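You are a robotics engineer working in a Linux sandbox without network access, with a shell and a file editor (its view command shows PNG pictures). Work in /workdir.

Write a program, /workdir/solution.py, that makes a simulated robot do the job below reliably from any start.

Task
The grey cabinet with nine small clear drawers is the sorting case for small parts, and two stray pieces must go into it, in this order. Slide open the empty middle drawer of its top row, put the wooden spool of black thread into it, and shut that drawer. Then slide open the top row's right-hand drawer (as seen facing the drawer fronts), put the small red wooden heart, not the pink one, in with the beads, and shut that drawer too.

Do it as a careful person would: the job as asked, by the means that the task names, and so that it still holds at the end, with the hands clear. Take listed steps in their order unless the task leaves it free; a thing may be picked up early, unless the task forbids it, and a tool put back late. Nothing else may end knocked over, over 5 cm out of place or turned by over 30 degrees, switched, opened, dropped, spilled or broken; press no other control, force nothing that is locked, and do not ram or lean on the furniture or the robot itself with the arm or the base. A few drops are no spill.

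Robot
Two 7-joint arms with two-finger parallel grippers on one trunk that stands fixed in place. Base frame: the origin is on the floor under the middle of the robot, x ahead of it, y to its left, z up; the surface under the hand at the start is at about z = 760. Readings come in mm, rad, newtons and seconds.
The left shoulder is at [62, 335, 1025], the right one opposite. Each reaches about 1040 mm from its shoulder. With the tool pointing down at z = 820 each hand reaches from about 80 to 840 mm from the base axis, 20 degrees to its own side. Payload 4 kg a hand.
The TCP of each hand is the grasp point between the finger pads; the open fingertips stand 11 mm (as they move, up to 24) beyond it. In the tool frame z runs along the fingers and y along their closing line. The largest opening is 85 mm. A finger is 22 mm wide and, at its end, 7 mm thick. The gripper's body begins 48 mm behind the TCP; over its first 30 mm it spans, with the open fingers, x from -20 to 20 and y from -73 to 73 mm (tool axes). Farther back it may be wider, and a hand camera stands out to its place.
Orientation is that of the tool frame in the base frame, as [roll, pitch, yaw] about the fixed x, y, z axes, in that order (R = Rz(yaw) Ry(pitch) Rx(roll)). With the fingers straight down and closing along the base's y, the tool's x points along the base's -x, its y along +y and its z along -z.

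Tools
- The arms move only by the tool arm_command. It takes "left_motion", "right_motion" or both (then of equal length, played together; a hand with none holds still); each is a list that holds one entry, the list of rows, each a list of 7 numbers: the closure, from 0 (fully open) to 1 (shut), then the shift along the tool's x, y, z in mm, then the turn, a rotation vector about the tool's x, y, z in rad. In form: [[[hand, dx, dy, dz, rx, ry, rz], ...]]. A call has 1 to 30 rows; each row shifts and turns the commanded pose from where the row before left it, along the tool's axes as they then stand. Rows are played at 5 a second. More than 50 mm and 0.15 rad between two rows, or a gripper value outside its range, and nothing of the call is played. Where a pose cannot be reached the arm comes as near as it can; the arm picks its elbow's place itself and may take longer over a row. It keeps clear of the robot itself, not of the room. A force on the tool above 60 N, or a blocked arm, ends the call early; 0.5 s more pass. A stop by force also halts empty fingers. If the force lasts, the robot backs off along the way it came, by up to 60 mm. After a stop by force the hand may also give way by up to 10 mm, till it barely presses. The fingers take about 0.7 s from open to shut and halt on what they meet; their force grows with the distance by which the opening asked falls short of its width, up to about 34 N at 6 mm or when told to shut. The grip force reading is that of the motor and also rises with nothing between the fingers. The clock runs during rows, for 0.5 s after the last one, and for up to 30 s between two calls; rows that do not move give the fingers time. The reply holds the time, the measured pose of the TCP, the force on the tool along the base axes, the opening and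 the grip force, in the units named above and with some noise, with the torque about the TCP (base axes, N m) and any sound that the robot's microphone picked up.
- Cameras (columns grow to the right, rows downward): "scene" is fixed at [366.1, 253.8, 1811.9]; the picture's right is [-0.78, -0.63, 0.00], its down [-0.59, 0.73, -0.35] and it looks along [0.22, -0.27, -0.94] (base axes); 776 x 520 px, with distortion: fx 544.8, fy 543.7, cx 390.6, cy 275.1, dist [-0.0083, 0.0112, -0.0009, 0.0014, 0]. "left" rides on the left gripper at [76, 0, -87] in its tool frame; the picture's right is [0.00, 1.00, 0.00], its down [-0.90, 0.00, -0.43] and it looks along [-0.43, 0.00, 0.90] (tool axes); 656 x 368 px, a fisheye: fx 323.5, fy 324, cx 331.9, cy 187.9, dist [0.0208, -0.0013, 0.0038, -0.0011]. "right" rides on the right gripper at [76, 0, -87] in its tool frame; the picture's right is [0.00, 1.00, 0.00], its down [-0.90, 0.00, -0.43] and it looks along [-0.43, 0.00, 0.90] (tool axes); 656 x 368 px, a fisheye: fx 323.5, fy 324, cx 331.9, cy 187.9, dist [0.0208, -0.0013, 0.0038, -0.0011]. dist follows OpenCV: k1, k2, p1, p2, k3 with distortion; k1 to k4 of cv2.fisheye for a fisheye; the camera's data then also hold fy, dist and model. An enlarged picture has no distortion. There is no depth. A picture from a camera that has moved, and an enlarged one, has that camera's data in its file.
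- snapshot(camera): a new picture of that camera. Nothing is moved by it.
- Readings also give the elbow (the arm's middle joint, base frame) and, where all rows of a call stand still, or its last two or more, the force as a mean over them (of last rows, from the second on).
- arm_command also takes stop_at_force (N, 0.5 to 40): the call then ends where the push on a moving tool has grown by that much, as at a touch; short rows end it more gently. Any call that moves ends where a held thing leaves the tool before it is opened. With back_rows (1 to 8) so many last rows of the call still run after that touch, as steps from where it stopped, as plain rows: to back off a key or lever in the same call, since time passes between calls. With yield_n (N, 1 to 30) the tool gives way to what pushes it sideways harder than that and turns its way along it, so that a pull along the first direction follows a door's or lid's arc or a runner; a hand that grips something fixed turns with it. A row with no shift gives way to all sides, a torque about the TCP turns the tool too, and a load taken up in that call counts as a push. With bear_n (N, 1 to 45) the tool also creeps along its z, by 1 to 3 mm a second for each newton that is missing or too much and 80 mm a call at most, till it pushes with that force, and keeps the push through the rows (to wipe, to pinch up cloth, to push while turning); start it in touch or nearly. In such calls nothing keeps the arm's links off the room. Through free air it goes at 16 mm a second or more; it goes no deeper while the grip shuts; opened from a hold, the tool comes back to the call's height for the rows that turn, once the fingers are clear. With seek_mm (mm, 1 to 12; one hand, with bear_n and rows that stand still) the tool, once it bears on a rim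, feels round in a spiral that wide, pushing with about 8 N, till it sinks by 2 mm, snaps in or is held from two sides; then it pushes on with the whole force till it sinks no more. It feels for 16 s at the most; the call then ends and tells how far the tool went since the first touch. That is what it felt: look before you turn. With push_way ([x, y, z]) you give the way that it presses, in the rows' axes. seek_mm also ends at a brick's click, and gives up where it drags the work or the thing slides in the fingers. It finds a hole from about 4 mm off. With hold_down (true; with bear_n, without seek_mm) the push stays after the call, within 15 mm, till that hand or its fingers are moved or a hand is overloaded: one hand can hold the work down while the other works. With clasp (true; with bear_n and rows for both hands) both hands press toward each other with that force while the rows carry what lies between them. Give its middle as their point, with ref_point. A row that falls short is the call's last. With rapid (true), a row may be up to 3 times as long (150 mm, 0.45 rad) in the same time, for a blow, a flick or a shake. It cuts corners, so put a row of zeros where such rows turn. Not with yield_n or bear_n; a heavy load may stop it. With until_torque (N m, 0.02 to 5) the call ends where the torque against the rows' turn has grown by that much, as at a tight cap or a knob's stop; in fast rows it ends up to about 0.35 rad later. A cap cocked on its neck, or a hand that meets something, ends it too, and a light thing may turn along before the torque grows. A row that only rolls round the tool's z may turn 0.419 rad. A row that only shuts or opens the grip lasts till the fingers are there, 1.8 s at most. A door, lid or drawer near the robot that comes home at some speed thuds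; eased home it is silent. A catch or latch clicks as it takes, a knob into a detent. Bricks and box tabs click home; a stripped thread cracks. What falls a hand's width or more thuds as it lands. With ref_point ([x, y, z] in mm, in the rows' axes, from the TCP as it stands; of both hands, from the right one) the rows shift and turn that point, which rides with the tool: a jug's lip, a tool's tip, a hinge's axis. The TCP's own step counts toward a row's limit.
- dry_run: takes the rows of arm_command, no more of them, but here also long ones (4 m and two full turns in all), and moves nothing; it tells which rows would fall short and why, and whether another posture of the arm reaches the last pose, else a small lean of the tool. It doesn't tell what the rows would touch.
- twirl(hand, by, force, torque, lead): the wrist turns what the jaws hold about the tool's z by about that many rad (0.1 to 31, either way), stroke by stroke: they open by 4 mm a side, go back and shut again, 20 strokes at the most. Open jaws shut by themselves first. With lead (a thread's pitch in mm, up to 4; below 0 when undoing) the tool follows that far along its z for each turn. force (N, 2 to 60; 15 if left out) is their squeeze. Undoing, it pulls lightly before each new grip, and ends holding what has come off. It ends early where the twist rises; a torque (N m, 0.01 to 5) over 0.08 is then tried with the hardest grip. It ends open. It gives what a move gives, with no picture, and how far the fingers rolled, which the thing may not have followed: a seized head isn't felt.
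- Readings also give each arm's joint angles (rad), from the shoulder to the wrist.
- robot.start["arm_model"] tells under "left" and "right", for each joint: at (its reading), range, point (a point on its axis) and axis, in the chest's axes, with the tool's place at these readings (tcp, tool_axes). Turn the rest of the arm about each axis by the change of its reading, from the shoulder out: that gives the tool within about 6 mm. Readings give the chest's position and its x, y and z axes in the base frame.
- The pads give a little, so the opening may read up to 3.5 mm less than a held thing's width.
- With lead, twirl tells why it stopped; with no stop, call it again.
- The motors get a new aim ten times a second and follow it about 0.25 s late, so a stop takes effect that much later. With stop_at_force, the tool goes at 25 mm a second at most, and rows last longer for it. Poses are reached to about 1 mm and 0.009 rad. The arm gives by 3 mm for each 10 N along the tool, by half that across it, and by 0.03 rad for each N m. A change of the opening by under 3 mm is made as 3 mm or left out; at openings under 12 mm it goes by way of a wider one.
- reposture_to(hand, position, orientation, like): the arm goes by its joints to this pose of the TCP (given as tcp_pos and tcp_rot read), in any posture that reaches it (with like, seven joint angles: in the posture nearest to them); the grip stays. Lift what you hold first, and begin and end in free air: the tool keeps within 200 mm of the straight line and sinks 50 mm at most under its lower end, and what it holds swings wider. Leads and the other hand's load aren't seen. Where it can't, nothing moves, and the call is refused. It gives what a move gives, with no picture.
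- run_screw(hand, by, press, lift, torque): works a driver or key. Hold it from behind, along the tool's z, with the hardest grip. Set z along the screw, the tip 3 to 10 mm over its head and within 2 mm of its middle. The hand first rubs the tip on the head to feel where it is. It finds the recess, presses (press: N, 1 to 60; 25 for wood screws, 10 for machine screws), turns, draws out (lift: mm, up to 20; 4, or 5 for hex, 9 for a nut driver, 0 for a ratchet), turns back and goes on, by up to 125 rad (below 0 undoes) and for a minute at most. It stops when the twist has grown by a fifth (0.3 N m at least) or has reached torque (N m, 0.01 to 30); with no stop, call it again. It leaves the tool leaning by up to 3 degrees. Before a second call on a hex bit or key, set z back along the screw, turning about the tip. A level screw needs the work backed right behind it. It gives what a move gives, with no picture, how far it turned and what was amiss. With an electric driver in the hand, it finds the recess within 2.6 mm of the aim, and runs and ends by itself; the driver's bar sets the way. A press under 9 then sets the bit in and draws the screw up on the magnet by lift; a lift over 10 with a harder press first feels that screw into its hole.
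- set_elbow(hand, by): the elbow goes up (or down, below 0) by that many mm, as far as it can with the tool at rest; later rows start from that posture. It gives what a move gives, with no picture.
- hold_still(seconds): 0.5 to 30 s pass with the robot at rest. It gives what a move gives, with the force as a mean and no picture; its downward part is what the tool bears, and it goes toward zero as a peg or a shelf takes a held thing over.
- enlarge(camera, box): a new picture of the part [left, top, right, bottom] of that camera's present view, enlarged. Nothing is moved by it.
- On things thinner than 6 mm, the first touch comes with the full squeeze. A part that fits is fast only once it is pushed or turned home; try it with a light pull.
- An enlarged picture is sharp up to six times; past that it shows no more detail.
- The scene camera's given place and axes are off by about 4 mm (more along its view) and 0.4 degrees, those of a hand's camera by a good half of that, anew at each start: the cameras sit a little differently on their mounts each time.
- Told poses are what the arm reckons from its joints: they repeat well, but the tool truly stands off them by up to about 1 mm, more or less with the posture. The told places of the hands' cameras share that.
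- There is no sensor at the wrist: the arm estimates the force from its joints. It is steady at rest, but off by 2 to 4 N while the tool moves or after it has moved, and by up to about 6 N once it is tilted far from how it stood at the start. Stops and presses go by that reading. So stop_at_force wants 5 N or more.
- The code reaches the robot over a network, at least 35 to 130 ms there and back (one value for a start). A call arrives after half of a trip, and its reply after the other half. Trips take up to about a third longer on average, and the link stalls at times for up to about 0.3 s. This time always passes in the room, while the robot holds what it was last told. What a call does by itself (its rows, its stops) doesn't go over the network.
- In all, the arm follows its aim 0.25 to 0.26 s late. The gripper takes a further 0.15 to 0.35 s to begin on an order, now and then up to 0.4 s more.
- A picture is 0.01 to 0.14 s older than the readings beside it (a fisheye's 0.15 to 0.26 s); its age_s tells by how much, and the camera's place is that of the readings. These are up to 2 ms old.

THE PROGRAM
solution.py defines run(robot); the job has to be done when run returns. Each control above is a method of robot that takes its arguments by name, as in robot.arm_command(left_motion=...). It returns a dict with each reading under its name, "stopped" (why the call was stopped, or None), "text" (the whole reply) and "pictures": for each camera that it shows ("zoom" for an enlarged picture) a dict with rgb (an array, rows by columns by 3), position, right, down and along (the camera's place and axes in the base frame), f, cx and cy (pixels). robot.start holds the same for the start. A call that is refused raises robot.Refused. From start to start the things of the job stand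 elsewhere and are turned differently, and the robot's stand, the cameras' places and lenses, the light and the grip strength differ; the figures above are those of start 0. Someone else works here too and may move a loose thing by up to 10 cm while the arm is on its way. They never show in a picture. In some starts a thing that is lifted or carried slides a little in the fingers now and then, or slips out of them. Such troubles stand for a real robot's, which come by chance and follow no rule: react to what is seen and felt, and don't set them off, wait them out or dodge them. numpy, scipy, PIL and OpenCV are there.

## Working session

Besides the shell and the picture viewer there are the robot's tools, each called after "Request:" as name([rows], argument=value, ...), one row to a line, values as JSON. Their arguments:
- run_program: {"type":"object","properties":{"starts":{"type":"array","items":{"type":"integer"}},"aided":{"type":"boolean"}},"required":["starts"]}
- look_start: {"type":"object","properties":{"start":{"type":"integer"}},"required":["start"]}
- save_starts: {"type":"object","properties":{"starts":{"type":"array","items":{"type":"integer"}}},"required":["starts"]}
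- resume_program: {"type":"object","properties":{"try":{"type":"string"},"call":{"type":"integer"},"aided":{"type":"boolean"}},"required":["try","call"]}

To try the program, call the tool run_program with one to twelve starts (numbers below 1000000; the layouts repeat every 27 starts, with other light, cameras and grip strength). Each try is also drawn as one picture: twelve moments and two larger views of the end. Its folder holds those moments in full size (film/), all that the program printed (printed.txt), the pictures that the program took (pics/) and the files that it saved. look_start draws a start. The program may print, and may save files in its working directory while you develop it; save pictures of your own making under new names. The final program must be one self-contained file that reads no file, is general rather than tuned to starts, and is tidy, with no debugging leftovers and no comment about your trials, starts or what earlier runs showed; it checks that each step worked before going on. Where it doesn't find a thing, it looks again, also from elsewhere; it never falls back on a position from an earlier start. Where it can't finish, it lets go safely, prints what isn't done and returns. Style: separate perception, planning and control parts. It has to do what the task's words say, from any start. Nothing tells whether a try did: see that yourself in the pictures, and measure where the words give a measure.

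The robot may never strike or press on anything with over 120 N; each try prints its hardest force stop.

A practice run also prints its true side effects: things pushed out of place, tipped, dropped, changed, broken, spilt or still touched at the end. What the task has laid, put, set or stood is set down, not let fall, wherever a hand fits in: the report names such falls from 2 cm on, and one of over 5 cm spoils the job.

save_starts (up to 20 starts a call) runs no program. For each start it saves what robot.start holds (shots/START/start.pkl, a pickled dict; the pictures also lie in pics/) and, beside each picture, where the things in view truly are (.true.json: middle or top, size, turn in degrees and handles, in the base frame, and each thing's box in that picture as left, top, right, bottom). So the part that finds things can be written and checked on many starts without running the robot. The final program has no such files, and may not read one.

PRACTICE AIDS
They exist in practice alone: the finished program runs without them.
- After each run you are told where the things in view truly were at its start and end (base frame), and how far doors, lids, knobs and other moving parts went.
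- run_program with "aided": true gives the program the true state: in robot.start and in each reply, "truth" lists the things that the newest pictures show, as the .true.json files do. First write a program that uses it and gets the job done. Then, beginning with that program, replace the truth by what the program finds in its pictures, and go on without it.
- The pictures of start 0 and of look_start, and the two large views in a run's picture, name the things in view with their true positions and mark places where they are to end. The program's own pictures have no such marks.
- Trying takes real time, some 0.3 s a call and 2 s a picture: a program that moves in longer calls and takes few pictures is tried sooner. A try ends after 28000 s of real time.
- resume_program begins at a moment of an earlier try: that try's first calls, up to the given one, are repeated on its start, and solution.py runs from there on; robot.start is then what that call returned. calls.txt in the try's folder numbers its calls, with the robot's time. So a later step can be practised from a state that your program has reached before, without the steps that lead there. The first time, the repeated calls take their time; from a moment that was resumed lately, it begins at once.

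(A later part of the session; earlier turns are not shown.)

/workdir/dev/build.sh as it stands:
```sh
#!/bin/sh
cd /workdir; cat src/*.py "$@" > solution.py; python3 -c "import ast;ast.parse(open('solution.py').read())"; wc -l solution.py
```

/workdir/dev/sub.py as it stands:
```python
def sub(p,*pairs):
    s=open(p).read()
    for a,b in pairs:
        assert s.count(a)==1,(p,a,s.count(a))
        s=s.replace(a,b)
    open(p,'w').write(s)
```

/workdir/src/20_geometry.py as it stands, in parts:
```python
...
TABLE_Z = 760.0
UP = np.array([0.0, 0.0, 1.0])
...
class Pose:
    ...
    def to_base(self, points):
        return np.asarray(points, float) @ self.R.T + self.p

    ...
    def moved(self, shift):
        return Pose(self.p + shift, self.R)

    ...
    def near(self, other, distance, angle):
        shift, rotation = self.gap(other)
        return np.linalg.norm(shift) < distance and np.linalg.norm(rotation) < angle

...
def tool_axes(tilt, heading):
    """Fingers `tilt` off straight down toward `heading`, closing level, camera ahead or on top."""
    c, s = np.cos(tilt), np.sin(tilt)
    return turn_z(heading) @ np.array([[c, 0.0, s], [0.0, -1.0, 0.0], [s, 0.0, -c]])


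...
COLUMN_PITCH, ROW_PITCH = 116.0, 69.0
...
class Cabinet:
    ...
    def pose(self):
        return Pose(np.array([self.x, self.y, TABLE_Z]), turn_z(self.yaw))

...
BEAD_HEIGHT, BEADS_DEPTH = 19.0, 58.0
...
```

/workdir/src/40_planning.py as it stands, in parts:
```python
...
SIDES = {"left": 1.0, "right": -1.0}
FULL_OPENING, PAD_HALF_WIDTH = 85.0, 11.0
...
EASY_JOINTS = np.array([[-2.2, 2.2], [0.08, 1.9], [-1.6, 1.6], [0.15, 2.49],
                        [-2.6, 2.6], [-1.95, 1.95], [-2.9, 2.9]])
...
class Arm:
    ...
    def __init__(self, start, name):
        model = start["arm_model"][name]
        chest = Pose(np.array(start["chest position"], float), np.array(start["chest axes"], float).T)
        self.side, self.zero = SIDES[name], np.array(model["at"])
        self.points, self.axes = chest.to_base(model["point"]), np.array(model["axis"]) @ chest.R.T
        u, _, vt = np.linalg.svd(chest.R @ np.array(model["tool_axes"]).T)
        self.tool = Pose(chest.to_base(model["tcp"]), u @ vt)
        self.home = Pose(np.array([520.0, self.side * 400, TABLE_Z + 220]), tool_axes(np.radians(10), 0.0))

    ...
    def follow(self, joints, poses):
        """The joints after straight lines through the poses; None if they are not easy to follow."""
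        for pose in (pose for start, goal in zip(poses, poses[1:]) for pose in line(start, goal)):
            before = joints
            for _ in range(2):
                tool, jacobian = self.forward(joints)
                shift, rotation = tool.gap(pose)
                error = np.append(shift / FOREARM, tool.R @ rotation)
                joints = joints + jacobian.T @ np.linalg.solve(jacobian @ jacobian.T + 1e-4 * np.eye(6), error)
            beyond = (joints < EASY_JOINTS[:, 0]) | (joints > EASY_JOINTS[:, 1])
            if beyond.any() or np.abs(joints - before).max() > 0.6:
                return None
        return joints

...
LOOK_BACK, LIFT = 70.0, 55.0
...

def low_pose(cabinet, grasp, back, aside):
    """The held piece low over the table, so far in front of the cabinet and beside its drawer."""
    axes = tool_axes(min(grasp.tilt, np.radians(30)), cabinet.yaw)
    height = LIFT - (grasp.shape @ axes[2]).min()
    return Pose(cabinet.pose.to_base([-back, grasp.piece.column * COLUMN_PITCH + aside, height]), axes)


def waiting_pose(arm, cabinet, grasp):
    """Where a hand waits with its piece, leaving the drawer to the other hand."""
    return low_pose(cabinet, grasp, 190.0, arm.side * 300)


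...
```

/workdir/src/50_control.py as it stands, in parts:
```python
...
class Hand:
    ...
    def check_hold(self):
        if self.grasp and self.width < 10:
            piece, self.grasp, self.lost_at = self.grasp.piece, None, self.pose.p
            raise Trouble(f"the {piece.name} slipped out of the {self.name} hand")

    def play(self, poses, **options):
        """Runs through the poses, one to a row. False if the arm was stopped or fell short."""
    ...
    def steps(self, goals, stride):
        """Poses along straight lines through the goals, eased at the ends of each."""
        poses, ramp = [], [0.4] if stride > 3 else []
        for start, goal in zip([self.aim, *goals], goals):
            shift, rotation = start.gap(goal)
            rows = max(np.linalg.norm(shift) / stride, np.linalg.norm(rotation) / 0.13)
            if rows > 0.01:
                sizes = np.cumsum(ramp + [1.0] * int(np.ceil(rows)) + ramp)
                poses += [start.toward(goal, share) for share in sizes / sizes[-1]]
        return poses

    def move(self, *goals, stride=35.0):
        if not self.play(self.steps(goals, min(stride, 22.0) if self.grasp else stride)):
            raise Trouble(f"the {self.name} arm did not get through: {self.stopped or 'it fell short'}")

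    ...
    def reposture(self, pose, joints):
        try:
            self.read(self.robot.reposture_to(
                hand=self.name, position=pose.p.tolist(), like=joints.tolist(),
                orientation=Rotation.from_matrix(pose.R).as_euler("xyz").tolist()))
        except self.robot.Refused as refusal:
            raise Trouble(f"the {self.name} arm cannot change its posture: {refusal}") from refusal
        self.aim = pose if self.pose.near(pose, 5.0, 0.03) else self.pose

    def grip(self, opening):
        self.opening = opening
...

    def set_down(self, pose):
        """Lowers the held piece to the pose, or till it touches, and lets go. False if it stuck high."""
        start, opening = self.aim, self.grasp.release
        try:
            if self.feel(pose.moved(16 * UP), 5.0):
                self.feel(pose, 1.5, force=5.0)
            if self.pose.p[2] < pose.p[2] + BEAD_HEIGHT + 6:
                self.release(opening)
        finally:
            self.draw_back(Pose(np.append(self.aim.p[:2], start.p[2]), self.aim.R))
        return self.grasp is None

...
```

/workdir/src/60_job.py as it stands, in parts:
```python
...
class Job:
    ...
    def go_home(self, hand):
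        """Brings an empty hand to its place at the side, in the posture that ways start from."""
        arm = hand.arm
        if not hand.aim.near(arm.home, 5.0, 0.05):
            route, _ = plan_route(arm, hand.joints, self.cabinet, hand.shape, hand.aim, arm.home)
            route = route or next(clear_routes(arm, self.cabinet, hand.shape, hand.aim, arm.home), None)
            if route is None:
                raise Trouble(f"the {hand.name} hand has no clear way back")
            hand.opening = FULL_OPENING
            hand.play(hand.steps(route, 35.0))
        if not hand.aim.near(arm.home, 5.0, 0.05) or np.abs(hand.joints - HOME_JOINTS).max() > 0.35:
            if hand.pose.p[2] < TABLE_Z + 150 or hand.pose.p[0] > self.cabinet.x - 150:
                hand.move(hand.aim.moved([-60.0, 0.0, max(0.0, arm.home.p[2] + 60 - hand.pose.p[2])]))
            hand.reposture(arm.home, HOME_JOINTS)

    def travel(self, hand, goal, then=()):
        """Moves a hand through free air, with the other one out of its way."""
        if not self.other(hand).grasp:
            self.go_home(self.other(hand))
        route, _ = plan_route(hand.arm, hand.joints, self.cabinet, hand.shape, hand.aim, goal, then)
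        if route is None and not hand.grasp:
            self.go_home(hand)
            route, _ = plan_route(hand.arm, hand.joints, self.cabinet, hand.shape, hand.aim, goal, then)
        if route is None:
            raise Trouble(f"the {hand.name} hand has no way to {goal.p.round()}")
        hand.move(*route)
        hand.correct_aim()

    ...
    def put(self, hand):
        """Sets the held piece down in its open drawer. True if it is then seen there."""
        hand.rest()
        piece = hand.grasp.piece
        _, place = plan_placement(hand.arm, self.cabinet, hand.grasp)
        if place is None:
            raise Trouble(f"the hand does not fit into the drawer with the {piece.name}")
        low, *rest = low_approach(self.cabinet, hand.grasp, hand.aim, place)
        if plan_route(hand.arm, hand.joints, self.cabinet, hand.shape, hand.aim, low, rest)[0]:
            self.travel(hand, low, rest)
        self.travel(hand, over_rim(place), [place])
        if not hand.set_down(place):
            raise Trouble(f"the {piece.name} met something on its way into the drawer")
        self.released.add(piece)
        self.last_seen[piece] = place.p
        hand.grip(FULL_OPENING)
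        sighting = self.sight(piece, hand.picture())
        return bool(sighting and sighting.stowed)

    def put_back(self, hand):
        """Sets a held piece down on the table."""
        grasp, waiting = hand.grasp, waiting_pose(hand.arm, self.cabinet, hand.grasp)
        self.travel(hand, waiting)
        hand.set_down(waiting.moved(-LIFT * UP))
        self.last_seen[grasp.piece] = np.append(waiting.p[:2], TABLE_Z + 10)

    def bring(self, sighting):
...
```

```bash
cd /workdir; rm -rf /tmp/src_bak2; cp -r src /tmp/src_bak2; python3 - <<'E'
import sys; sys.path.insert(0,'dev')
from sub import sub
sub('src/40_planning.py',
('''        self.side, self.zero = SIDES[name], np.array(model["at"])
''','''        self.side, self.zero, self.range = SIDES[name], np.array(model["at"]), np.array(model["range"])
'''),
('''        """The joints after straight lines through the poses; None if they are not easy to follow."""
''','''        """The joints after straight lines through the poses; None if they are not easy to follow."""
        low = np.clip(joints - 0.12, self.range[:, 0], EASY_JOINTS[:, 0])
        high = np.clip(joints + 0.12, EASY_JOINTS[:, 1], self.range[:, 1])
'''),
('''            beyond = (joints < EASY_JOINTS[:, 0]) | (joints > EASY_JOINTS[:, 1])
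            if beyond.any() or np.abs(joints - before).max() > 0.6:
''','''            if np.any((joints < low) | (joints > high)) or np.abs(joints - before).max() > 0.6:
'''),
('''def low_pose(cabinet, grasp, back, aside):
    """The held piece low over the table, so far in front of the cabinet and beside its drawer."""
    axes = tool_axes(min(grasp.tilt, np.radians(30)), cabinet.yaw)
    height = LIFT - (grasp.shape @ axes[2]).min()
    return Pose(cabinet.pose.to_base([-back, grasp.piece.column * COLUMN_PITCH + aside, height]), axes)
''','''def on_table(grasp, pose):
    """The pose straight under or over this one at which the held piece rests on the table."""
    return pose.moved((TABLE_Z - pose.to_base(grasp.shape)[:, 2].min()) * UP)


def low_pose(cabinet, grasp, back, aside):
    """The held piece low over the table, so far in front of the cabinet and beside its drawer."""
    spot = cabinet.pose.to_base([-back, grasp.piece.column * COLUMN_PITCH + aside, 0.0])
    return on_table(grasp, Pose(spot, tool_axes(min(grasp.tilt, np.radians(30)), cabinet.yaw))).moved(LIFT * UP)
'''))
sub('src/50_control.py',
('''    def move(self, *goals, stride=35.0):
        if not self.play(self.steps(goals, min(stride, 22.0) if self.grasp else stride)):
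''','''    def move(self, *goals, stride=35.0):
        if not self.play(self.steps(goals, stride)):
'''),
('''        poses, ramp = [], [0.4] if stride > 3 else []
''','''        stride = min(stride, 22.0) if self.grasp else stride
        poses, ramp = [], [0.4] if stride > 3 else []
'''),
('''        self.aim = pose if self.pose.near(pose, 5.0, 0.03) else self.pose
''','''        self.aim = pose if self.pose.near(pose, 5.0, 0.03) else self.pose
        self.check_hold()
'''),
('''    def set_down(self, pose):
        """Lowers the held piece to the pose, or till it touches, and lets go. False if it stuck high."""
''','''    def set_down(self, pose, leeway):
        """Lowers the held piece to the pose, or till it touches, and lets go.

        If it touches more than `leeway` above the pose, it is kept, and the result is False.
        """
'''),
('''            if self.pose.p[2] < pose.p[2] + BEAD_HEIGHT + 6:
''','''            if self.pose.p[2] < pose.p[2] + leeway:
'''))
sub('src/60_job.py',
('''        """Brings an empty hand to its place at the side, in the posture that ways start from."""
''','''        """Brings a hand to its place at the side, in the posture that ways start from."""
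'''),
('''            hand.opening = FULL_OPENING
            hand.play(hand.steps(route, 35.0))
''','''            hand.opening = hand.opening if hand.grasp else FULL_OPENING
            hand.play(hand.steps(route, 35.0))
'''),
('''        if route is None and not hand.grasp:
''','''        if route is None:
'''),
('''        if not hand.set_down(place):
''','''        if not hand.set_down(place, leeway=BEAD_HEIGHT + 6):
'''),
('''        """Sets a held piece down on the table."""
        grasp, waiting = hand.grasp, waiting_pose(hand.arm, self.cabinet, hand.grasp)
        self.travel(hand, waiting)
        hand.set_down(waiting.moved(-LIFT * UP))
        self.last_seen[grasp.piece] = np.append(waiting.p[:2], TABLE_Z + 10)
''','''        """Sets a held piece down on the table: at the side or, if it can't get there, right below."""
        try:
            self.travel(hand, waiting_pose(hand.arm, self.cabinet, hand.grasp))
        finally:
            if hand.grasp:
                self.last_seen[hand.grasp.piece] = np.append(hand.aim.p[:2], TABLE_Z + 10)
                hand.set_down(on_table(hand.grasp, hand.aim), leeway=np.inf)
'''))
E
dev/build.sh dev/log.py; python3 dev/t14.py 10 11
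```

```text
1448 solution.py
10 730 20.0 spool -268,84 open #0 l t20 h0 w27 pl t20 z953 c0.0 0.4s | red h -157,-268 open #0 r t0 h-83 w32 pl t10 z944 c3.0 0.2s []
```

Request:
run_program(starts=[118,120,124,127,130,131,132])

```text
start 118: the program ran to its end; ended at 239 s after 121 calls; force stops 0; side effects: none; picture: runs/017_start118/film.png
truly, at the start (base frame, mm): top middle trimmings cabinet drawer middle [800.0, 20.0, 929.0], slid to 0.0 (shut 0.0, open 117.0); thread spool middle [462.0, 104.0, 781.0], turned 69.0 degrees; top right trimmings cabinet drawer middle [800.0, -96.0, 929.0], slid to 0.0 (shut 0.0, open 117.0); wooden heart middle [573.0, -248.0, 762.0], turned 7.0 degrees; top right trimmings cabinet drawer inside top [801.0, -96.0, 913.0], turned -90.0 degrees
truly, at the end (base frame, mm): top middle trimmings cabinet drawer middle [798.0, 20.0, 929.0], slid to 0.0 (shut 0.0, open 117.0); thread spool middle [789.0, 21.0, 934.0], turned 69.0 degrees; top middle trimmings cabinet drawer inside top [799.0, 20.0, 913.0], turned -90.0 degrees; top right trimmings cabinet drawer middle [797.0, -96.0, 929.0], slid to 0.0 (shut 0.0, open 117.0); wooden heart middle [810.0, -96.0, 915.0], turned 89.0 degrees; top right trimmings cabinet drawer inside top [799.0, -96.0, 913.0], turned -90.0 degrees; length of yarn middle [626.0, 347.0, 768.0]; wooden star middle [670.0, -417.0, 762.0], turned -65.0 degrees; wooden heart middle [665.0, -466.0, 762.0], turned -40.0 degrees; wooden star middle [670.0, -516.0, 762.0], turned -15.0 degrees; pearl flower middle [705.0, -316.0, 762.0], turned -22.0 degrees; pearl flower middle [705.0, -298.0, 762.0], turned -39.0 degrees; leaf-patterned jar middle [581.0, 651.0, 827.0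], turned 90.0 degrees; pearl flower middle [705.0, -280.0, 762.0], turned -56.0 degrees; pearl flower middle [725.0, -316.0, 762.0], turned 63.0 degrees; pearl flower middle [725.0, -298.0, 762.0], turned 46.0 degrees
truly, parts that move: top middle trimmings cabinet drawer slides from 0 (shut) to 117 (open) mm: 0 at the start, 0 to 111.7 on the way, 0 at the end; top right trimmings cabinet drawer slides from 0 (shut) to 117 (open) mm: 0 at the start, 0 to 112.1 on the way, 0 at the end; top left trimmings cabinet drawer slides from 0 (shut) to 117 (open) mm: 0 at the start, 0 to 0 on the way, 0 at the end; middle left trimmings cabinet drawer slides from 0 (shut) to 117 (open) mm: 0 at the start, 0 to 0 on the way, 0 at the end; banding wheel head turns from 0 (shut) to 360 (open) degrees: -0 at the start, -0 to -0 on the way, -0 at the end; middle middle trimmings cabinet drawer slides from 0 (shut) to 117 (open) mm: 0 at the start, 0 to 0 on the way, 0 at the end; bottom left trimmings cabinet drawer slides from 0 (shut) to 117 (open) mm: 0 at the start, 0 to 0 on the way, 0 at the end; middle right trimmings cabinet drawer slides from 0 (shut) to 117 (open) mm: 0 at the start, 0 to 0 on the way, 0 at the end
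Done: both pieces are in their drawers, and the drawers are shut.

start 120: the program ran to its end; ended at 234 s after 116 calls; force stops 0; side effects: none; picture: runs/017_start120/film.png
truly, at the start (base frame, mm): top middle trimmings cabinet drawer middle [900.0, -30.0, 929.0], slid to 0.0 (shut 0.0, open 117.0); thread spool middle [676.0, 249.0, 781.0], turned 115.0 degrees; top right trimmings cabinet drawer middle [900.0, -146.0, 929.0], slid to 0.0 (shut 0.0, open 117.0); wooden heart middle [639.0, -342.0, 762.0], turned -114.0 degrees
truly, at the end (base frame, mm): top middle trimmings cabinet drawer middle [900.0, -30.0, 929.0], slid to 0.0 (shut 0.0, open 117.0); thread spool middle [892.0, -30.0, 934.0], turned 116.0 degrees; top right trimmings cabinet drawer middle [900.0, -146.0, 929.0], slid to 0.1 (shut 0.0, open 117.0); wooden heart middle [906.0, -143.0, 915.0], turned -72.0 degrees; leaf-patterned jar middle [681.0, 601.0, 827.0], turned 90.0 degrees; length of yarn middle [706.0, 272.0, 768.0]; wooden star middle [770.0, -466.0, 762.0], turned -65.0 degrees; wooden heart middle [765.0, -515.0, 762.0], turned -40.0 degrees; pearl flower middle [805.0, -366.0, 762.0], turned -22.0 degrees; pearl flower middle [805.0, -348.0, 762.0], turned -39.0 degrees; pearl flower middle [805.0, -330.0, 762.0], turned -56.0 degrees; wooden star middle [771.0, -565.0, 762.0], turned -15.0 degrees; pearl flower middle [805.0, -312.0, 762.0], turned -73.0 degrees; pearl flower middle [805.0, -294.0, 762.0], turned -90.0 degrees; pearl flower middle [825.0, -366.0, 762.0], turned 63.0 degrees; pearl flower middle [825.0, -348.0, 762.0], turned 46.0 degrees
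truly, parts that move: top middle trimmings cabinet drawer slides from 0 (shut) to 117 (open) mm: 0 at the start, 0 to 112.1 on the way, 0 at the end; top right trimmings cabinet drawer slides from 0 (shut) to 117 (open) mm: 0 at the start, 0 to 110.6 on the way, 0.1 at the end; banding wheel head turns from 0 (shut) to 360 (open) degrees: -0 at the start, -0 to -0 on the way, -0 at the end; middle middle trimmings cabinet drawer slides from 0 (shut) to 117 (open) mm: 0 at the start, 0 to 0 on the way, 0 at the end; bottom left trimmings cabinet drawer slides from 0 (shut) to 117 (open) mm: 0 at the start, 0 to 0 on the way, 0 at the end; middle right trimmings cabinet drawer slides from 0 (shut) to 117 (open) mm: 0 at the start, 0 to 0 on the way, 0 at the end
Done: both pieces are in their drawers, and the drawers are shut.

start 124: the program ran to its end; ended at 368 s after 201 calls; force stops 0; side effects: none; picture: runs/017_start124/film.png
truly, at the start (base frame, mm): top middle trimmings cabinet drawer middle [850.0, 20.0, 929.0], slid to 0.0 (shut 0.0, open 117.0); thread spool middle [624.0, 271.0, 781.0], turned 19.0 degrees; top right trimmings cabinet drawer middle [850.0, -96.0, 929.0], slid to 0.0 (shut 0.0, open 117.0); wooden heart middle [676.0, -210.0, 762.0], turned -36.0 degrees; top right trimmings cabinet drawer inside top [851.0, -96.0, 913.0], turned -90.0 degrees
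truly, at the end (base frame, mm): top middle trimmings cabinet drawer middle [856.0, 32.0, 929.0], slid to 0.0 (shut 0.0, open 117.0); top right trimmings cabinet drawer middle [751.0, -87.0, 929.0], slid to 108.5 (shut 0.0, open 117.0); wooden heart middle [804.0, -165.0, 762.0], turned -11.0 degrees; top right trimmings cabinet drawer inside top [752.0, -87.0, 913.0], turned -89.0 degrees; length of yarn middle [656.0, 315.0, 768.0]; wooden star middle [720.0, -417.0, 762.0], turned -65.0 degrees; wooden heart middle [715.0, -466.0, 762.0], turned -40.0 degrees; wooden star middle [720.0, -516.0, 762.0], turned -15.0 degrees; leaf-patterned jar middle [631.0, 651.0, 827.0], turned 90.0 degrees; pearl flower middle [755.0, -316.0, 762.0], turned -22.0 degrees; wooden bead middle [702.0, -126.0, 922.0], turned -89.0 degrees; pearl flower middle [755.0, -298.0, 762.0], turned -39.0 degrees; pearl flower middle [755.0, -280.0, 762.0], turned -56.0 degrees; pearl flower middle [775.0, -316.0, 762.0], turned 63.0 degrees; pearl flower middle [755.0, -262.0, 762.0], turned -73.0 degrees; pearl flower middle [775.0, -298.0, 762.0], turned 46.0 degrees
truly, parts that move: top middle trimmings cabinet drawer slides from 0 (shut) to 117 (open) mm: 0 at the start, 0 to 111.8 on the way, 0 at the end; top right trimmings cabinet drawer slides from 0 (shut) to 117 (open) mm: 0 at the start, 0 to 111.1 on the way, 108.5 at the end; top left trimmings cabinet drawer slides from 0 (shut) to 117 (open) mm: 0 at the start, 0 to 0 on the way, 0 at the end; banding wheel head turns from 0 (shut) to 360 (open) degrees: -0 at the start, -0 to -0 on the way, -0 at the end; glue gun switch slides from 0 (shut) to 13 (open) mm: 0 at the start, 0 to 0 on the way, 0 at the end; middle middle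 trimmings cabinet drawer slides from 0 (shut) to 117 (open) mm: 0 at the start, 0 to 0 on the way, 0 at the end; bottom left trimmings cabinet drawer slides from 0 (shut) to 117 (open) mm: 0 at the start, 0 to 0 on the way, 0 at the end; middle right trimmings cabinet drawer slides from 0 (shut) to 117 (open) mm: 0 at the start, 0 to 0 on the way, 0 at the end
Trouble: the fingers missed the red heart.
Trouble: the fingers missed the red heart.
Trouble: the fingers missed the red heart.
Trouble: the fingers missed the red heart.
Trouble: the fingers missed the red heart.
Stopped: the red heart is nowhere to be seen. Not done: put the red heart into the top right drawer; shut the top right drawer; see that the top middle drawer has stayed shut.

start 127: the program ran to its end; ended at 247 s after 120 calls; force stops 0; side effects: none; picture: runs/017_start127/film.png
truly, at the start (base frame, mm): top middle trimmings cabinet drawer middle [800.0, 70.0, 929.0], slid to 0.0 (shut 0.0, open 117.0); thread spool middle [568.0, 65.0, 781.0], turned 63.0 degrees; top middle trimmings cabinet drawer inside top [802.0, 70.0, 913.0], turned -90.0 degrees; top right trimmings cabinet drawer middle [800.0, -46.0, 929.0], slid to 0.0 (shut 0.0, open 117.0); wooden heart middle [614.0, -272.0, 762.0], turned -67.0 degrees; top right trimmings cabinet drawer inside top [801.0, -46.0, 913.0], turned -90.0 degrees
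truly, at the end (base frame, mm): top middle trimmings cabinet drawer middle [796.0, 70.0, 929.0], slid to 0.0 (shut 0.0, open 117.0); thread spool middle [785.0, 72.0, 934.0], turned 63.0 degrees; top right trimmings cabinet drawer middle [795.0, -46.0, 929.0], slid to 0.0 (shut 0.0, open 117.0); wooden heart middle [801.0, -46.0, 915.0], turned -90.0 degrees; top right trimmings cabinet drawer inside top [797.0, -46.0, 913.0], turned -90.0 degrees; length of yarn middle [626.0, 397.0, 768.0]; wooden heart middle [665.0, -416.0, 762.0], turned -40.0 degrees; wooden star middle [670.0, -367.0, 762.0], turned -65.0 degrees; wooden star middle [670.0, -466.0, 762.0], turned -15.0 degrees; wooden bead middle [746.0, 222.0, 922.0], turned -90.0 degrees; wooden bead middle [746.0, 198.0, 922.0], turned -90.0 degrees; pearl flower middle [705.0, -266.0, 762.0], turned -22.0 degrees; wooden bead middle [772.0, 212.0, 922.0], turned -90.0 degrees; pearl flower middle [705.0, -248.0, 762.0], turned -39.0 degrees; wooden bead middle [746.0, 174.0, 922.0], turned -90.0 degrees; pearl flower middle [725.0, -266.0, 762.0], turned 63.0 degrees
truly, parts that move: top middle trimmings cabinet drawer slides from 0 (shut) to 117 (open) mm: 0 at the start, 0 to 111.3 on the way, 0 at the end; top right trimmings cabinet drawer slides from 0 (shut) to 117 (open) mm: 0 at the start, 0 to 111.4 on the way, 0 at the end; top left trimmings cabinet drawer slides from 0 (shut) to 117 (open) mm: 0 at the start, 0 to 0 on the way, 0 at the end; bottom middle trimmings cabinet drawer slides from 0 (shut) to 117 (open) mm: 0 at the start, 0 to 0 on the way, 0 at the end; middle middle trimmings cabinet drawer slides from 0 (shut) to 117 (open) mm: 0 at the start, 0 to 0 on the way, 0 at the end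; middle right trimmings cabinet drawer slides from 0 (shut) to 117 (open) mm: 0 at the start, 0 to 0 on the way, 0 at the end
Done: both pieces are in their drawers, and the drawers are shut.

start 130: the program ran to its end; ended at 310 s after 153 calls; force stops 0; side effects: motif was dropped, not set down; wooden heart was let fall 22 cm into its place; picture: runs/017_start130/film.png
truly, at the start (base frame, mm): top middle trimmings cabinet drawer middle [800.0, 20.0, 929.0], slid to 0.0 (shut 0.0, open 117.0); thread spool middle [570.0, -22.0, 781.0], turned -48.0 degrees; top right trimmings cabinet drawer middle [800.0, -96.0, 929.0], slid to 0.0 (shut 0.0, open 117.0); wooden heart middle [618.0, -294.0, 762.0], turned -66.0 degrees; top right trimmings cabinet drawer inside top [801.0, -96.0, 913.0], turned -90.0 degrees; wooden bead middle [750.0, -132.0, 922.0], turned -90.0 degrees
truly, at the end (base frame, mm): top middle trimmings cabinet drawer middle [795.0, 18.0, 929.0], slid to 0.0 (shut 0.0, open 117.0); top right trimmings cabinet drawer middle [686.0, -99.0, 929.0], slid to 110.2 (shut 0.0, open 117.0); wooden heart middle [713.0, -60.0, 762.0], turned -158.0 degrees; top right trimmings cabinet drawer inside top [688.0, -99.0, 913.0], turned -90.0 degrees; length of yarn middle [626.0, 347.0, 768.0]; wooden star middle [670.0, -416.0, 762.0], turned -65.0 degrees; wooden heart middle [665.0, -465.0, 762.0], turned -40.0 degrees; wooden star middle [671.0, -515.0, 762.0], turned -15.0 degrees; wooden bead middle [636.0, -135.0, 922.0], turned -90.0 degrees; pearl flower middle [705.0, -316.0, 762.0], turned -22.0 degrees; pearl flower middle [705.0, -298.0, 762.0], turned -39.0 degrees; leaf-patterned jar middle [581.0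, 651.0, 827.0], turned 90.0 degrees; pearl flower middle [705.0, -280.0, 762.0], turned -56.0 degrees; pearl flower middle [725.0, -316.0, 762.0], turned 63.0 degrees; wooden bead middle [662.0, -125.0, 922.0], turned -90.0 degrees; wooden bead middle [636.0, -111.0, 922.0], turned -90.0 degrees
truly, parts that move: top middle trimmings cabinet drawer slides from 0 (shut) to 117 (open) mm: 0 at the start, 0 to 111.3 on the way, 0 at the end; top right trimmings cabinet drawer slides from 0 (shut) to 117 (open) mm: 0 at the start, 0 to 110.3 on the way, 110.2 at the end; top left trimmings cabinet drawer slides from 0 (shut) to 117 (open) mm: 0 at the start, 0 to 0 on the way, 0 at the end; middle left trimmings cabinet drawer slides from 0 (shut) to 117 (open) mm: 0 at the start, 0 to 0 on the way, 0 at the end; banding wheel head turns from 0 (shut) to 360 (open) degrees: -0 at the start, -0 to -0 on the way, -0 at the end; bottom middle trimmings cabinet drawer slides from 0 (shut) to 117 (open) mm: 0 at the start, 0 to 0 on the way, 0 at the end; middle middle trimmings cabinet drawer slides from 0 (shut) to 117 (open) mm: 0 at the start, 0 to 0 on the way, 0 at the end; middle right trimmings cabinet drawer slides from 0 (shut) to 117 (open) mm: 0 at the start, 0 to 0 on the way, 0 at the end
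Trouble: the right arm did not get through: stopped in row 4 (right hand): the arm was blocked (forearm on the robot's body); the commanded pose is now the measured one.
Trouble: the red heart slipped out of the right hand.
Trouble: the red heart lies where no hand can take it.
Stopped: the red heart is nowhere to be seen. Not done: put the red heart into the top right drawer; shut the top right drawer; see that the top middle drawer has stayed shut.

start 131: the program ran to its end; ended at 281 s after 134 calls; force stops 0; side effects: none; picture: runs/017_start131/film.png
truly, at the start (base frame, mm): top middle trimmings cabinet drawer middle [850.0, 20.0, 929.0], slid to 0.0 (shut 0.0, open 117.0); thread spool middle [626.0, 56.0, 781.0], turned 94.0 degrees; top middle trimmings cabinet drawer inside top [852.0, 20.0, 913.0], turned -90.0 degrees; top right trimmings cabinet drawer middle [850.0, -96.0, 929.0], slid to 0.0 (shut 0.0, open 117.0); wooden heart middle [620.0, -197.0, 762.0], turned 115.0 degrees; top right trimmings cabinet drawer inside top [851.0, -96.0, 913.0], turned -90.0 degrees; wooden bead middle [800.0, -132.0, 922.0], turned -90.0 degrees
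truly, at the end (base frame, mm): top middle trimmings cabinet drawer middle [850.0, 18.0, 929.0], slid to 0.0 (shut 0.0, open 117.0); thread spool middle [843.0, 20.0, 934.0], turned 94.0 degrees; top middle trimmings cabinet drawer inside top [852.0, 18.0, 913.0], turned -89.0 degrees; top right trimmings cabinet drawer middle [852.0, -98.0, 929.0], slid to 0.1 (shut 0.0, open 117.0); wooden heart middle [865.0, -98.0, 915.0], turned 92.0 degrees; top right trimmings cabinet drawer inside top [853.0, -98.0, 913.0], turned -89.0 degrees; length of yarn middle [676.0, 347.0, 768.0]; wooden star middle [720.0, -417.0, 762.0], turned -65.0 degrees; wooden heart middle [715.0, -466.0, 762.0], turned -40.0 degrees; wooden star middle [720.0, -516.0, 762.0], turned -15.0 degrees; leaf-patterned jar middle [631.0, 651.0, 827.0], turned 90.0 degrees; pearl flower middle [755.0, -316.0, 762.0], turned -22.0 degrees; pearl flower middle [755.0, -298.0, 762.0], turned -39.0 degrees; pearl flower middle [755.0, -280.0, 762.0], turned -56.0 degrees; pearl flower middle [775.0, -316.0, 762.0], turned 63.0 degrees; pearl flower middle [755.0, -262.0, 762.0], turned -73.0 degrees
truly, parts that move: top middle trimmings cabinet drawer slides from 0 (shut) to 117 (open) mm: 0 at the start, 0 to 112.5 on the way, 0 at the end; top right trimmings cabinet drawer slides from 0 (shut) to 117 (open) mm: 0 at the start, 0 to 112.7 on the way, 0.1 at the end; top left trimmings cabinet drawer slides from 0 (shut) to 117 (open) mm: 0 at the start, 0 to 0 on the way, 0 at the end; banding wheel head turns from 0 (shut) to 360 (open) degrees: -0 at the start, -0 to -0 on the way, -0 at the end; middle middle trimmings cabinet drawer slides from 0 (shut) to 117 (open) mm: 0 at the start, 0 to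 0 on the way, 0 at the end; bottom middle trimmings cabinet drawer slides from 0 (shut) to 117 (open) mm: 0 at the start, 0 to 0 on the way, 0 at the end; middle right trimmings cabinet drawer slides from 0 (shut) to 117 (open) mm: 0 at the start, 0 to 0 on the way, 0 at the end
Trouble: the fingers missed the spool.
Done: both pieces are in their drawers, and the drawers are shut.

start 132: the program ran to its end; ended at 278 s after 131 calls; force stops 0; side effects: none; picture: runs/017_start132/film.png
truly, at the start (base frame, mm): top middle trimmings cabinet drawer middle [850.0, 20.0, 929.0], slid to 0.0 (shut 0.0, open 117.0); thread spool middle [522.0, 138.0, 781.0], turned 57.0 degrees; top right trimmings cabinet drawer middle [850.0, -96.0, 929.0], slid to 0.0 (shut 0.0, open 117.0); wooden heart middle [658.0, -202.0, 762.0], turned 4.0 degrees
truly, at the end (base frame, mm): top middle trimmings cabinet drawer middle [845.0, 19.0, 929.0], slid to 0.0 (shut 0.0, open 117.0); thread spool middle [837.0, 20.0, 934.0], turned 28.0 degrees; top middle trimmings cabinet drawer inside top [847.0, 19.0, 913.0], turned -90.0 degrees; top right trimmings cabinet drawer middle [846.0, -97.0, 929.0], slid to 0.0 (shut 0.0, open 117.0); wooden heart middle [860.0, -96.0, 915.0], turned 90.0 degrees; top right trimmings cabinet drawer inside top [847.0, -97.0, 913.0], turned -90.0 degrees; length of yarn middle [676.0, 347.0, 768.0]; wooden star middle [720.0, -417.0, 762.0], turned -65.0 degrees; wooden heart middle [715.0, -466.0, 762.0], turned -40.0 degrees; leaf-patterned jar middle [631.0, 651.0, 827.0], turned 90.0 degrees; wooden star middle [720.0, -516.0, 762.0], turned -15.0 degrees; pearl flower middle [755.0, -316.0, 762.0], turned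 -22.0 degrees; pearl flower middle [755.0, -298.0, 762.0], turned -39.0 degrees; pearl flower middle [755.0, -280.0, 762.0], turned -56.0 degrees; pearl flower middle [775.0, -316.0, 762.0], turned 63.0 degrees; pearl flower middle [755.0, -262.0, 762.0], turned -73.0 degrees
truly, parts that move: top middle trimmings cabinet drawer slides from 0 (shut) to 117 (open) mm: 0 at the start, 0 to 111.2 on the way, 0 at the end; top right trimmings cabinet drawer slides from 0 (shut) to 117 (open) mm: 0 at the start, 0 to 111.6 on the way, 0 at the end; top left trimmings cabinet drawer slides from 0 (shut) to 117 (open) mm: 0 at the start, 0 to 0 on the way, 0 at the end; banding wheel head turns from 0 (shut) to 360 (open) degrees: -0 at the start, -0 to -0 on the way, -0 at the end; middle middle trimmings cabinet drawer slides from 0 (shut) to 117 (open) mm: 0 at the start, 0 to 0 on the way, 0 at the end; middle right trimmings cabinet drawer slides from 0 (shut) to 117 (open) mm: 0 at the start, 0 to 0 on the way, 0 at the end
Trouble: the fingers missed the spool.
Done: both pieces are in their drawers, and the drawers are shut.
```

```bash
cd /workdir; grep -v '   cmd' runs/017_start124/log.txt | awk '$1>190' | sed -e 's/red heart/H/g' | cut -c1-200 | head -90
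```

```text
 190.6 pull_tab right [P([758.7, -98.8, 945.0] t58 h0) [-113.0, -0.8, -0.0]]  -> [-111.8, -0.6, 0.4] at [616.6, -99.7, 951.3] w85.3
 193.3 look_at_drawer  [right -1]  -> pic16 C(778.3 17.1 0.54 {0: 0.0, -1: 111.3})
 199.9 reposture right [P([520.0, -400.0, 980.0] t10 h0) [-0.6, 0.4, -0.6, 1.7, 0.3, 1.0, -0.1]]  -> None at [520.2, -399.8, 979.8] w85.3
 203.8 sight  [H pic17]  -> S(H [760.4, -207.3, 762.5] m0.93) 
 203.8 choose_grasp  [S(H [760.4, -207.3, 762.5] m0.93) C(778.3 17.1 0.54 {0: 0.0, -1: 111.3}) G(right P([755.7, -212.3, 785.3] t42 h55) w32.0 c18.1)]  -> G(right P([756.5, -212.8, 785.3] t42 h55) w32
 209.2 feel right [P([756.5, -212.8, 791.3] t42 h55) 5.0]  -> True at [755.9, -212.8, 791.6] w52.5
 212.6   STOP right stopped in row 14 (right hand): the force on the tool changed by as much as was asked; the commanded pose now lies on the row's line, as far along as the tool got [] [756.1, -213.0
 212.6 feel right [P([756.5, -212.8, 775.3] t42 h55) 1.0] [5.0] -> False at [756.1, -213.0, 782.8] w52.5
 213.4 find_table right [G(right P([756.5, -212.8, 785.3] t42 h55) w32.0 c18.1)]  -> True at [756.3, -213.3, 784.9] w52.5
 215.0 grip right [0.0]  -> None at [756.8, -212.7, 785.2] w0.0
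 216.7 grip right [52.0]  -> None at [757.0, -213.0, 785.5] w52.5
 218.7 take right [G(right P([756.5, -212.8, 785.3] t42 h55) w32.0 c18.1)]  -> False at [756.0, -213.2, 840.6] w52.5
 220.1 grip right [85.0]  -> None at [756.1, -213.1, 839.8] w85.3
 223.0 look_at  [[760.4, -207.3, 762.5] 300.0]  -> pic18 
 223.0 sight  [H pic18]  -> S(H [773.0, -191.6, 762.5] m0.93) 
 223.0 choose_grasp  [S(H [773.0, -191.6, 762.5] m0.93) C(778.3 17.1 0.54 {0: 0.0, -1: 113.0})]  -> G(right P([768.7, -196.7, 785.3] t42 h50) w32.0 c20.0) 
 223.0 choose_grasp  [S(H [773.0, -191.6, 762.5] m0.93) C(778.3 17.1 0.54 {0: 0.0, -1: 0.0})]  -> G(right P([768.7, -196.7, 785.3] t42 h50) w32.0 c20.0) 
 226.3 sight  [H pic19]  -> S(H [772.8, -192.3, 762.5] m0.92) 
 226.3 choose_grasp  [S(H [772.8, -192.3, 762.5] m0.92) C(778.3 17.1 0.54 {0: 0.0, -1: 111.3}) G(right P([768.7, -196.7, 785.3] t42 h50) w32.0 c20.0)]  -> G(right P([768.6, -197.5, 785.3] t42 h51) w32
 231.2 feel right [P([768.6, -197.5, 791.3] t42 h51) 5.0]  -> True at [770.3, -198.0, 790.9] w52.5
 234.4   STOP right stopped in row 13 (right hand): the force on the tool changed by as much as was asked; the commanded pose now lies on the row's line, as far along as the tool got [] [769.5, -198.1
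 234.4 feel right [P([768.6, -197.5, 775.3] t42 h51) 1.0] [5.0] -> False at [769.5, -198.1, 782.8] w52.5
 235.4 find_table right [G(right P([768.6, -197.5, 785.3] t42 h51) w32.0 c27.8)]  -> True at [768.4, -197.8, 785.5] w52.5
 237.3 grip right [0.0]  -> None at [769.3, -198.9, 787.5] w0.0
 238.9 grip right [52.0]  -> None at [768.7, -197.7, 785.1] w52.0
 241.1 take right [G(right P([768.6, -197.5, 785.3] t42 h51) w32.0 c27.8)]  -> False at [739.7, -234.4, 841.4] w52.0
 242.5 grip right [85.0]  -> None at [739.5, -233.9, 840.7] w84.8
 245.2 look_at  [[772.8, -192.3, 762.5] 300.0]  -> pic20 
 245.2 sight  [H pic20]  -> S(H [784.4, -180.6, 762.5] m0.92) 
 245.2 choose_grasp  [S(H [784.4, -180.6, 762.5] m0.92) C(778.3 17.1 0.54 {0: 0.0, -1: 113.0})]  -> G(right P([777.6, -188.4, 782.8] t56 h49) w32.0 c32.9) 
 245.2 choose_grasp  [S(H [784.4, -180.6, 762.5] m0.92) C(778.3 17.1 0.54 {0: 0.0, -1: 0.0})]  -> G(right P([777.6, -188.4, 782.8] t56 h49) w32.0 c32.9) 
 248.5 sight  [H pic21]  -> S(H [783.5, -180.7, 762.5] m0.93) 
 248.5 choose_grasp  [S(H [783.5, -180.7, 762.5] m0.93) C(778.3 17.1 0.54 {0: 0.0, -1: 111.3}) G(right P([777.6, -188.4, 782.8] t56 h49) w32.0 c32.9)]  -> G(right P([776.8, -188.6, 782.8] t56 h50) w32
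 253.3 feel right [P([776.8, -188.6, 788.8] t56 h50) 5.0]  -> True at [777.0, -188.2, 787.7] w52.0
 256.3   STOP right stopped in row 12 (right hand): the force on the tool changed by as much as was asked; the commanded pose now lies on the row's line, as far along as the tool got [] [777.0, -188.6
 256.3 feel right [P([776.8, -188.6, 772.8] t56 h50) 1.0] [5.0] -> False at [777.0, -188.6, 780.6] w52.0
 257.1 find_table right [G(right P([776.8, -188.6, 782.8] t56 h50) w32.0 c32.8)]  -> True at [776.7, -188.4, 782.6] w52.0
 258.7 grip right [0.0]  -> None at [778.5, -189.7, 787.1] w0.0
 260.9 grip right [52.0]  -> None at [778.2, -189.8, 787.0] w51.5
 263.2 take right [G(right P([776.8, -188.6, 782.8] t56 h50) w32.0 c32.8)]  -> False at [739.6, -232.2, 838.5] w51.5
 264.8 grip right [85.0]  -> None at [739.7, -232.1, 838.4] w85.3
 267.6 look_at  [[783.5, -180.7, 762.5] 300.0]  -> pic22 
 267.6 sight  [H pic22]  -> S(H [798.3, -173.5, 762.5] m0.93) 
 267.6 choose_grasp  [S(H [798.3, -173.5, 762.5] m0.93) C(778.3 17.1 0.54 {0: 0.0, -1: 113.0})]  -> G(right P([793.3, -182.6, 782.8] t56 h61) w32.0 c34.1) 
 267.6 choose_grasp  [S(H [798.3, -173.5, 762.5] m0.93) C(778.3 17.1 0.54 {0: 0.0, -1: 0.0})]  -> G(right P([793.3, -182.6, 782.8] t56 h61) w32.0 c34.1) 
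 271.0 sight  [H pic23]  -> S(H [797.4, -173.9, 762.5] m0.93) 
 271.0 choose_grasp  [S(H [797.4, -173.9, 762.5] m0.93) C(778.3 17.1 0.54 {0: 0.0, -1: 111.3}) G(right P([793.3, -182.6, 782.8] t56 h61) w32.0 c34.1)]  -> G(right P([792.4, -183.0, 782.8] t56 h61) w32
 276.4 feel right [P([792.4, -183.0, 788.8] t56 h61) 5.0]  -> True at [792.9, -182.0, 787.6] w52.5
 279.6   STOP right stopped in row 13 (right hand): the force on the tool changed by as much as was asked; the commanded pose now lies on the row's line, as far along as the tool got [] [792.9, -182.2
 279.6 feel right [P([792.4, -183.0, 772.8] t56 h61) 1.0] [5.0] -> False at [792.9, -182.2, 780.9] w52.5
 280.4 find_table right [G(right P([792.4, -183.0, 782.8] t56 h61) w32.0 c34.0)]  -> True at [792.6, -183.6, 782.7] w52.5
 282.3 grip right [0.0]  -> None at [793.7, -184.7, 787.2] w0.0
 284.7 grip right [52.0]  -> None at [793.7, -185.0, 787.5] w52.5
 287.1 take right [G(right P([792.4, -183.0, 782.8] t56 h61) w32.0 c34.0)]  -> False at [763.5, -234.3, 836.7] w52.5
 288.7 grip right [85.0]  -> None at [763.6, -234.2, 836.7] w85.3
 291.4 look_at  [[797.4, -173.9, 762.5] 300.0]  -> pic24 
 291.4 sight  [H pic24]  -> None 
 296.8 look_at  [[723.8, -99.4, 923.0] 230.0]  -> pic25 
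 296.8 sight  [H pic25]  -> None 
 302.6 reposture right [P([520.0, -400.0, 980.0] t10 h0) [-0.6, 0.4, -0.6, 1.7, 0.3, 1.0, -0.1]]  -> None at [519.8, -400.5, 980.2] w85.3
 304.9 hints  [H [pic28 pic28 pic28]]  -> [] 
 309.6 look_at  [[688.3, 16.2, 760.0] 380.0]  -> pic29 
 309.6 hints  [H [pic29]]  -> [] 
 313.2 look_at  [[655.8, 285.9, 760.0] 380.0]  -> pic30 
 313.2 hints  [H [pic30]]  -> [] 
 317.5 reposture left [P([520.0, 400.0, 980.0] t10 h0) [-0.6, 0.4, -0.6, 1.7, 0.3, 1.0, -0.1]]  -> None at [520.0, 399.9, 980.0] w85.3
 321.0 look_at  [[660.9, -254.0, 760.0] 380.0]  -> pic31 
 321.0 hints  [H [pic31]]  -> [[704.1, -125.2, 915.5]] 
 324.3 look_at  [[704.1, -125.2, 915.5] 230.0]  -> pic32 
 324.3 sight  [H pic32]  -> None 
 329.1 reposture right [P([520.0, -400.0, 980.0] t10 h0) [-0.6, 0.4, -0.6, 1.7, 0.3, 1.0, -0.1]]  -> None at [519.8, -400.2, 979.8] w85.3
 333.4 look_at  [[496.2, 244.4, 760.0] 380.0]  -> pic33 
 333.4 hints  [H [pic33]]  -> [] 
 341.0 look_at  [[500.5, -215.5, 760.0] 380.0]  -> pic34 
 341.0 hints  [H [pic34]]  -> [[708.0, -131.0, 915.5]] 
 345.1 look_at  [[708.0, -131.0, 915.5] 230.0]  -> pic35 
 345.1 sight  [H pic35]  -> None 
 349.9 reposture right [P([520.0, -400.0, 980.0] t10 h0) [-0.6, 0.4, -0.6, 1.7, 0.3, 1.0, -0.1]]  -> None at [519.8, -400.0, 979.5] w85.3
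 354.5 look_at  [[498.3, 14.4, 760.0] 380.0]  -> pic36 
 354.5 hints  [H [pic36]]  -> [] 
 359.5 look_at  [[835.5, 317.6, 760.0] 380.0]  -> pic37 
 359.5 hints  [H [pic37]]  -> [] 
 365.7 look_at  [[841.2, -282.3, 760.0] 380.0]  -> pic38 
 365.7 hints  [H [pic38]]  -> [] 
```

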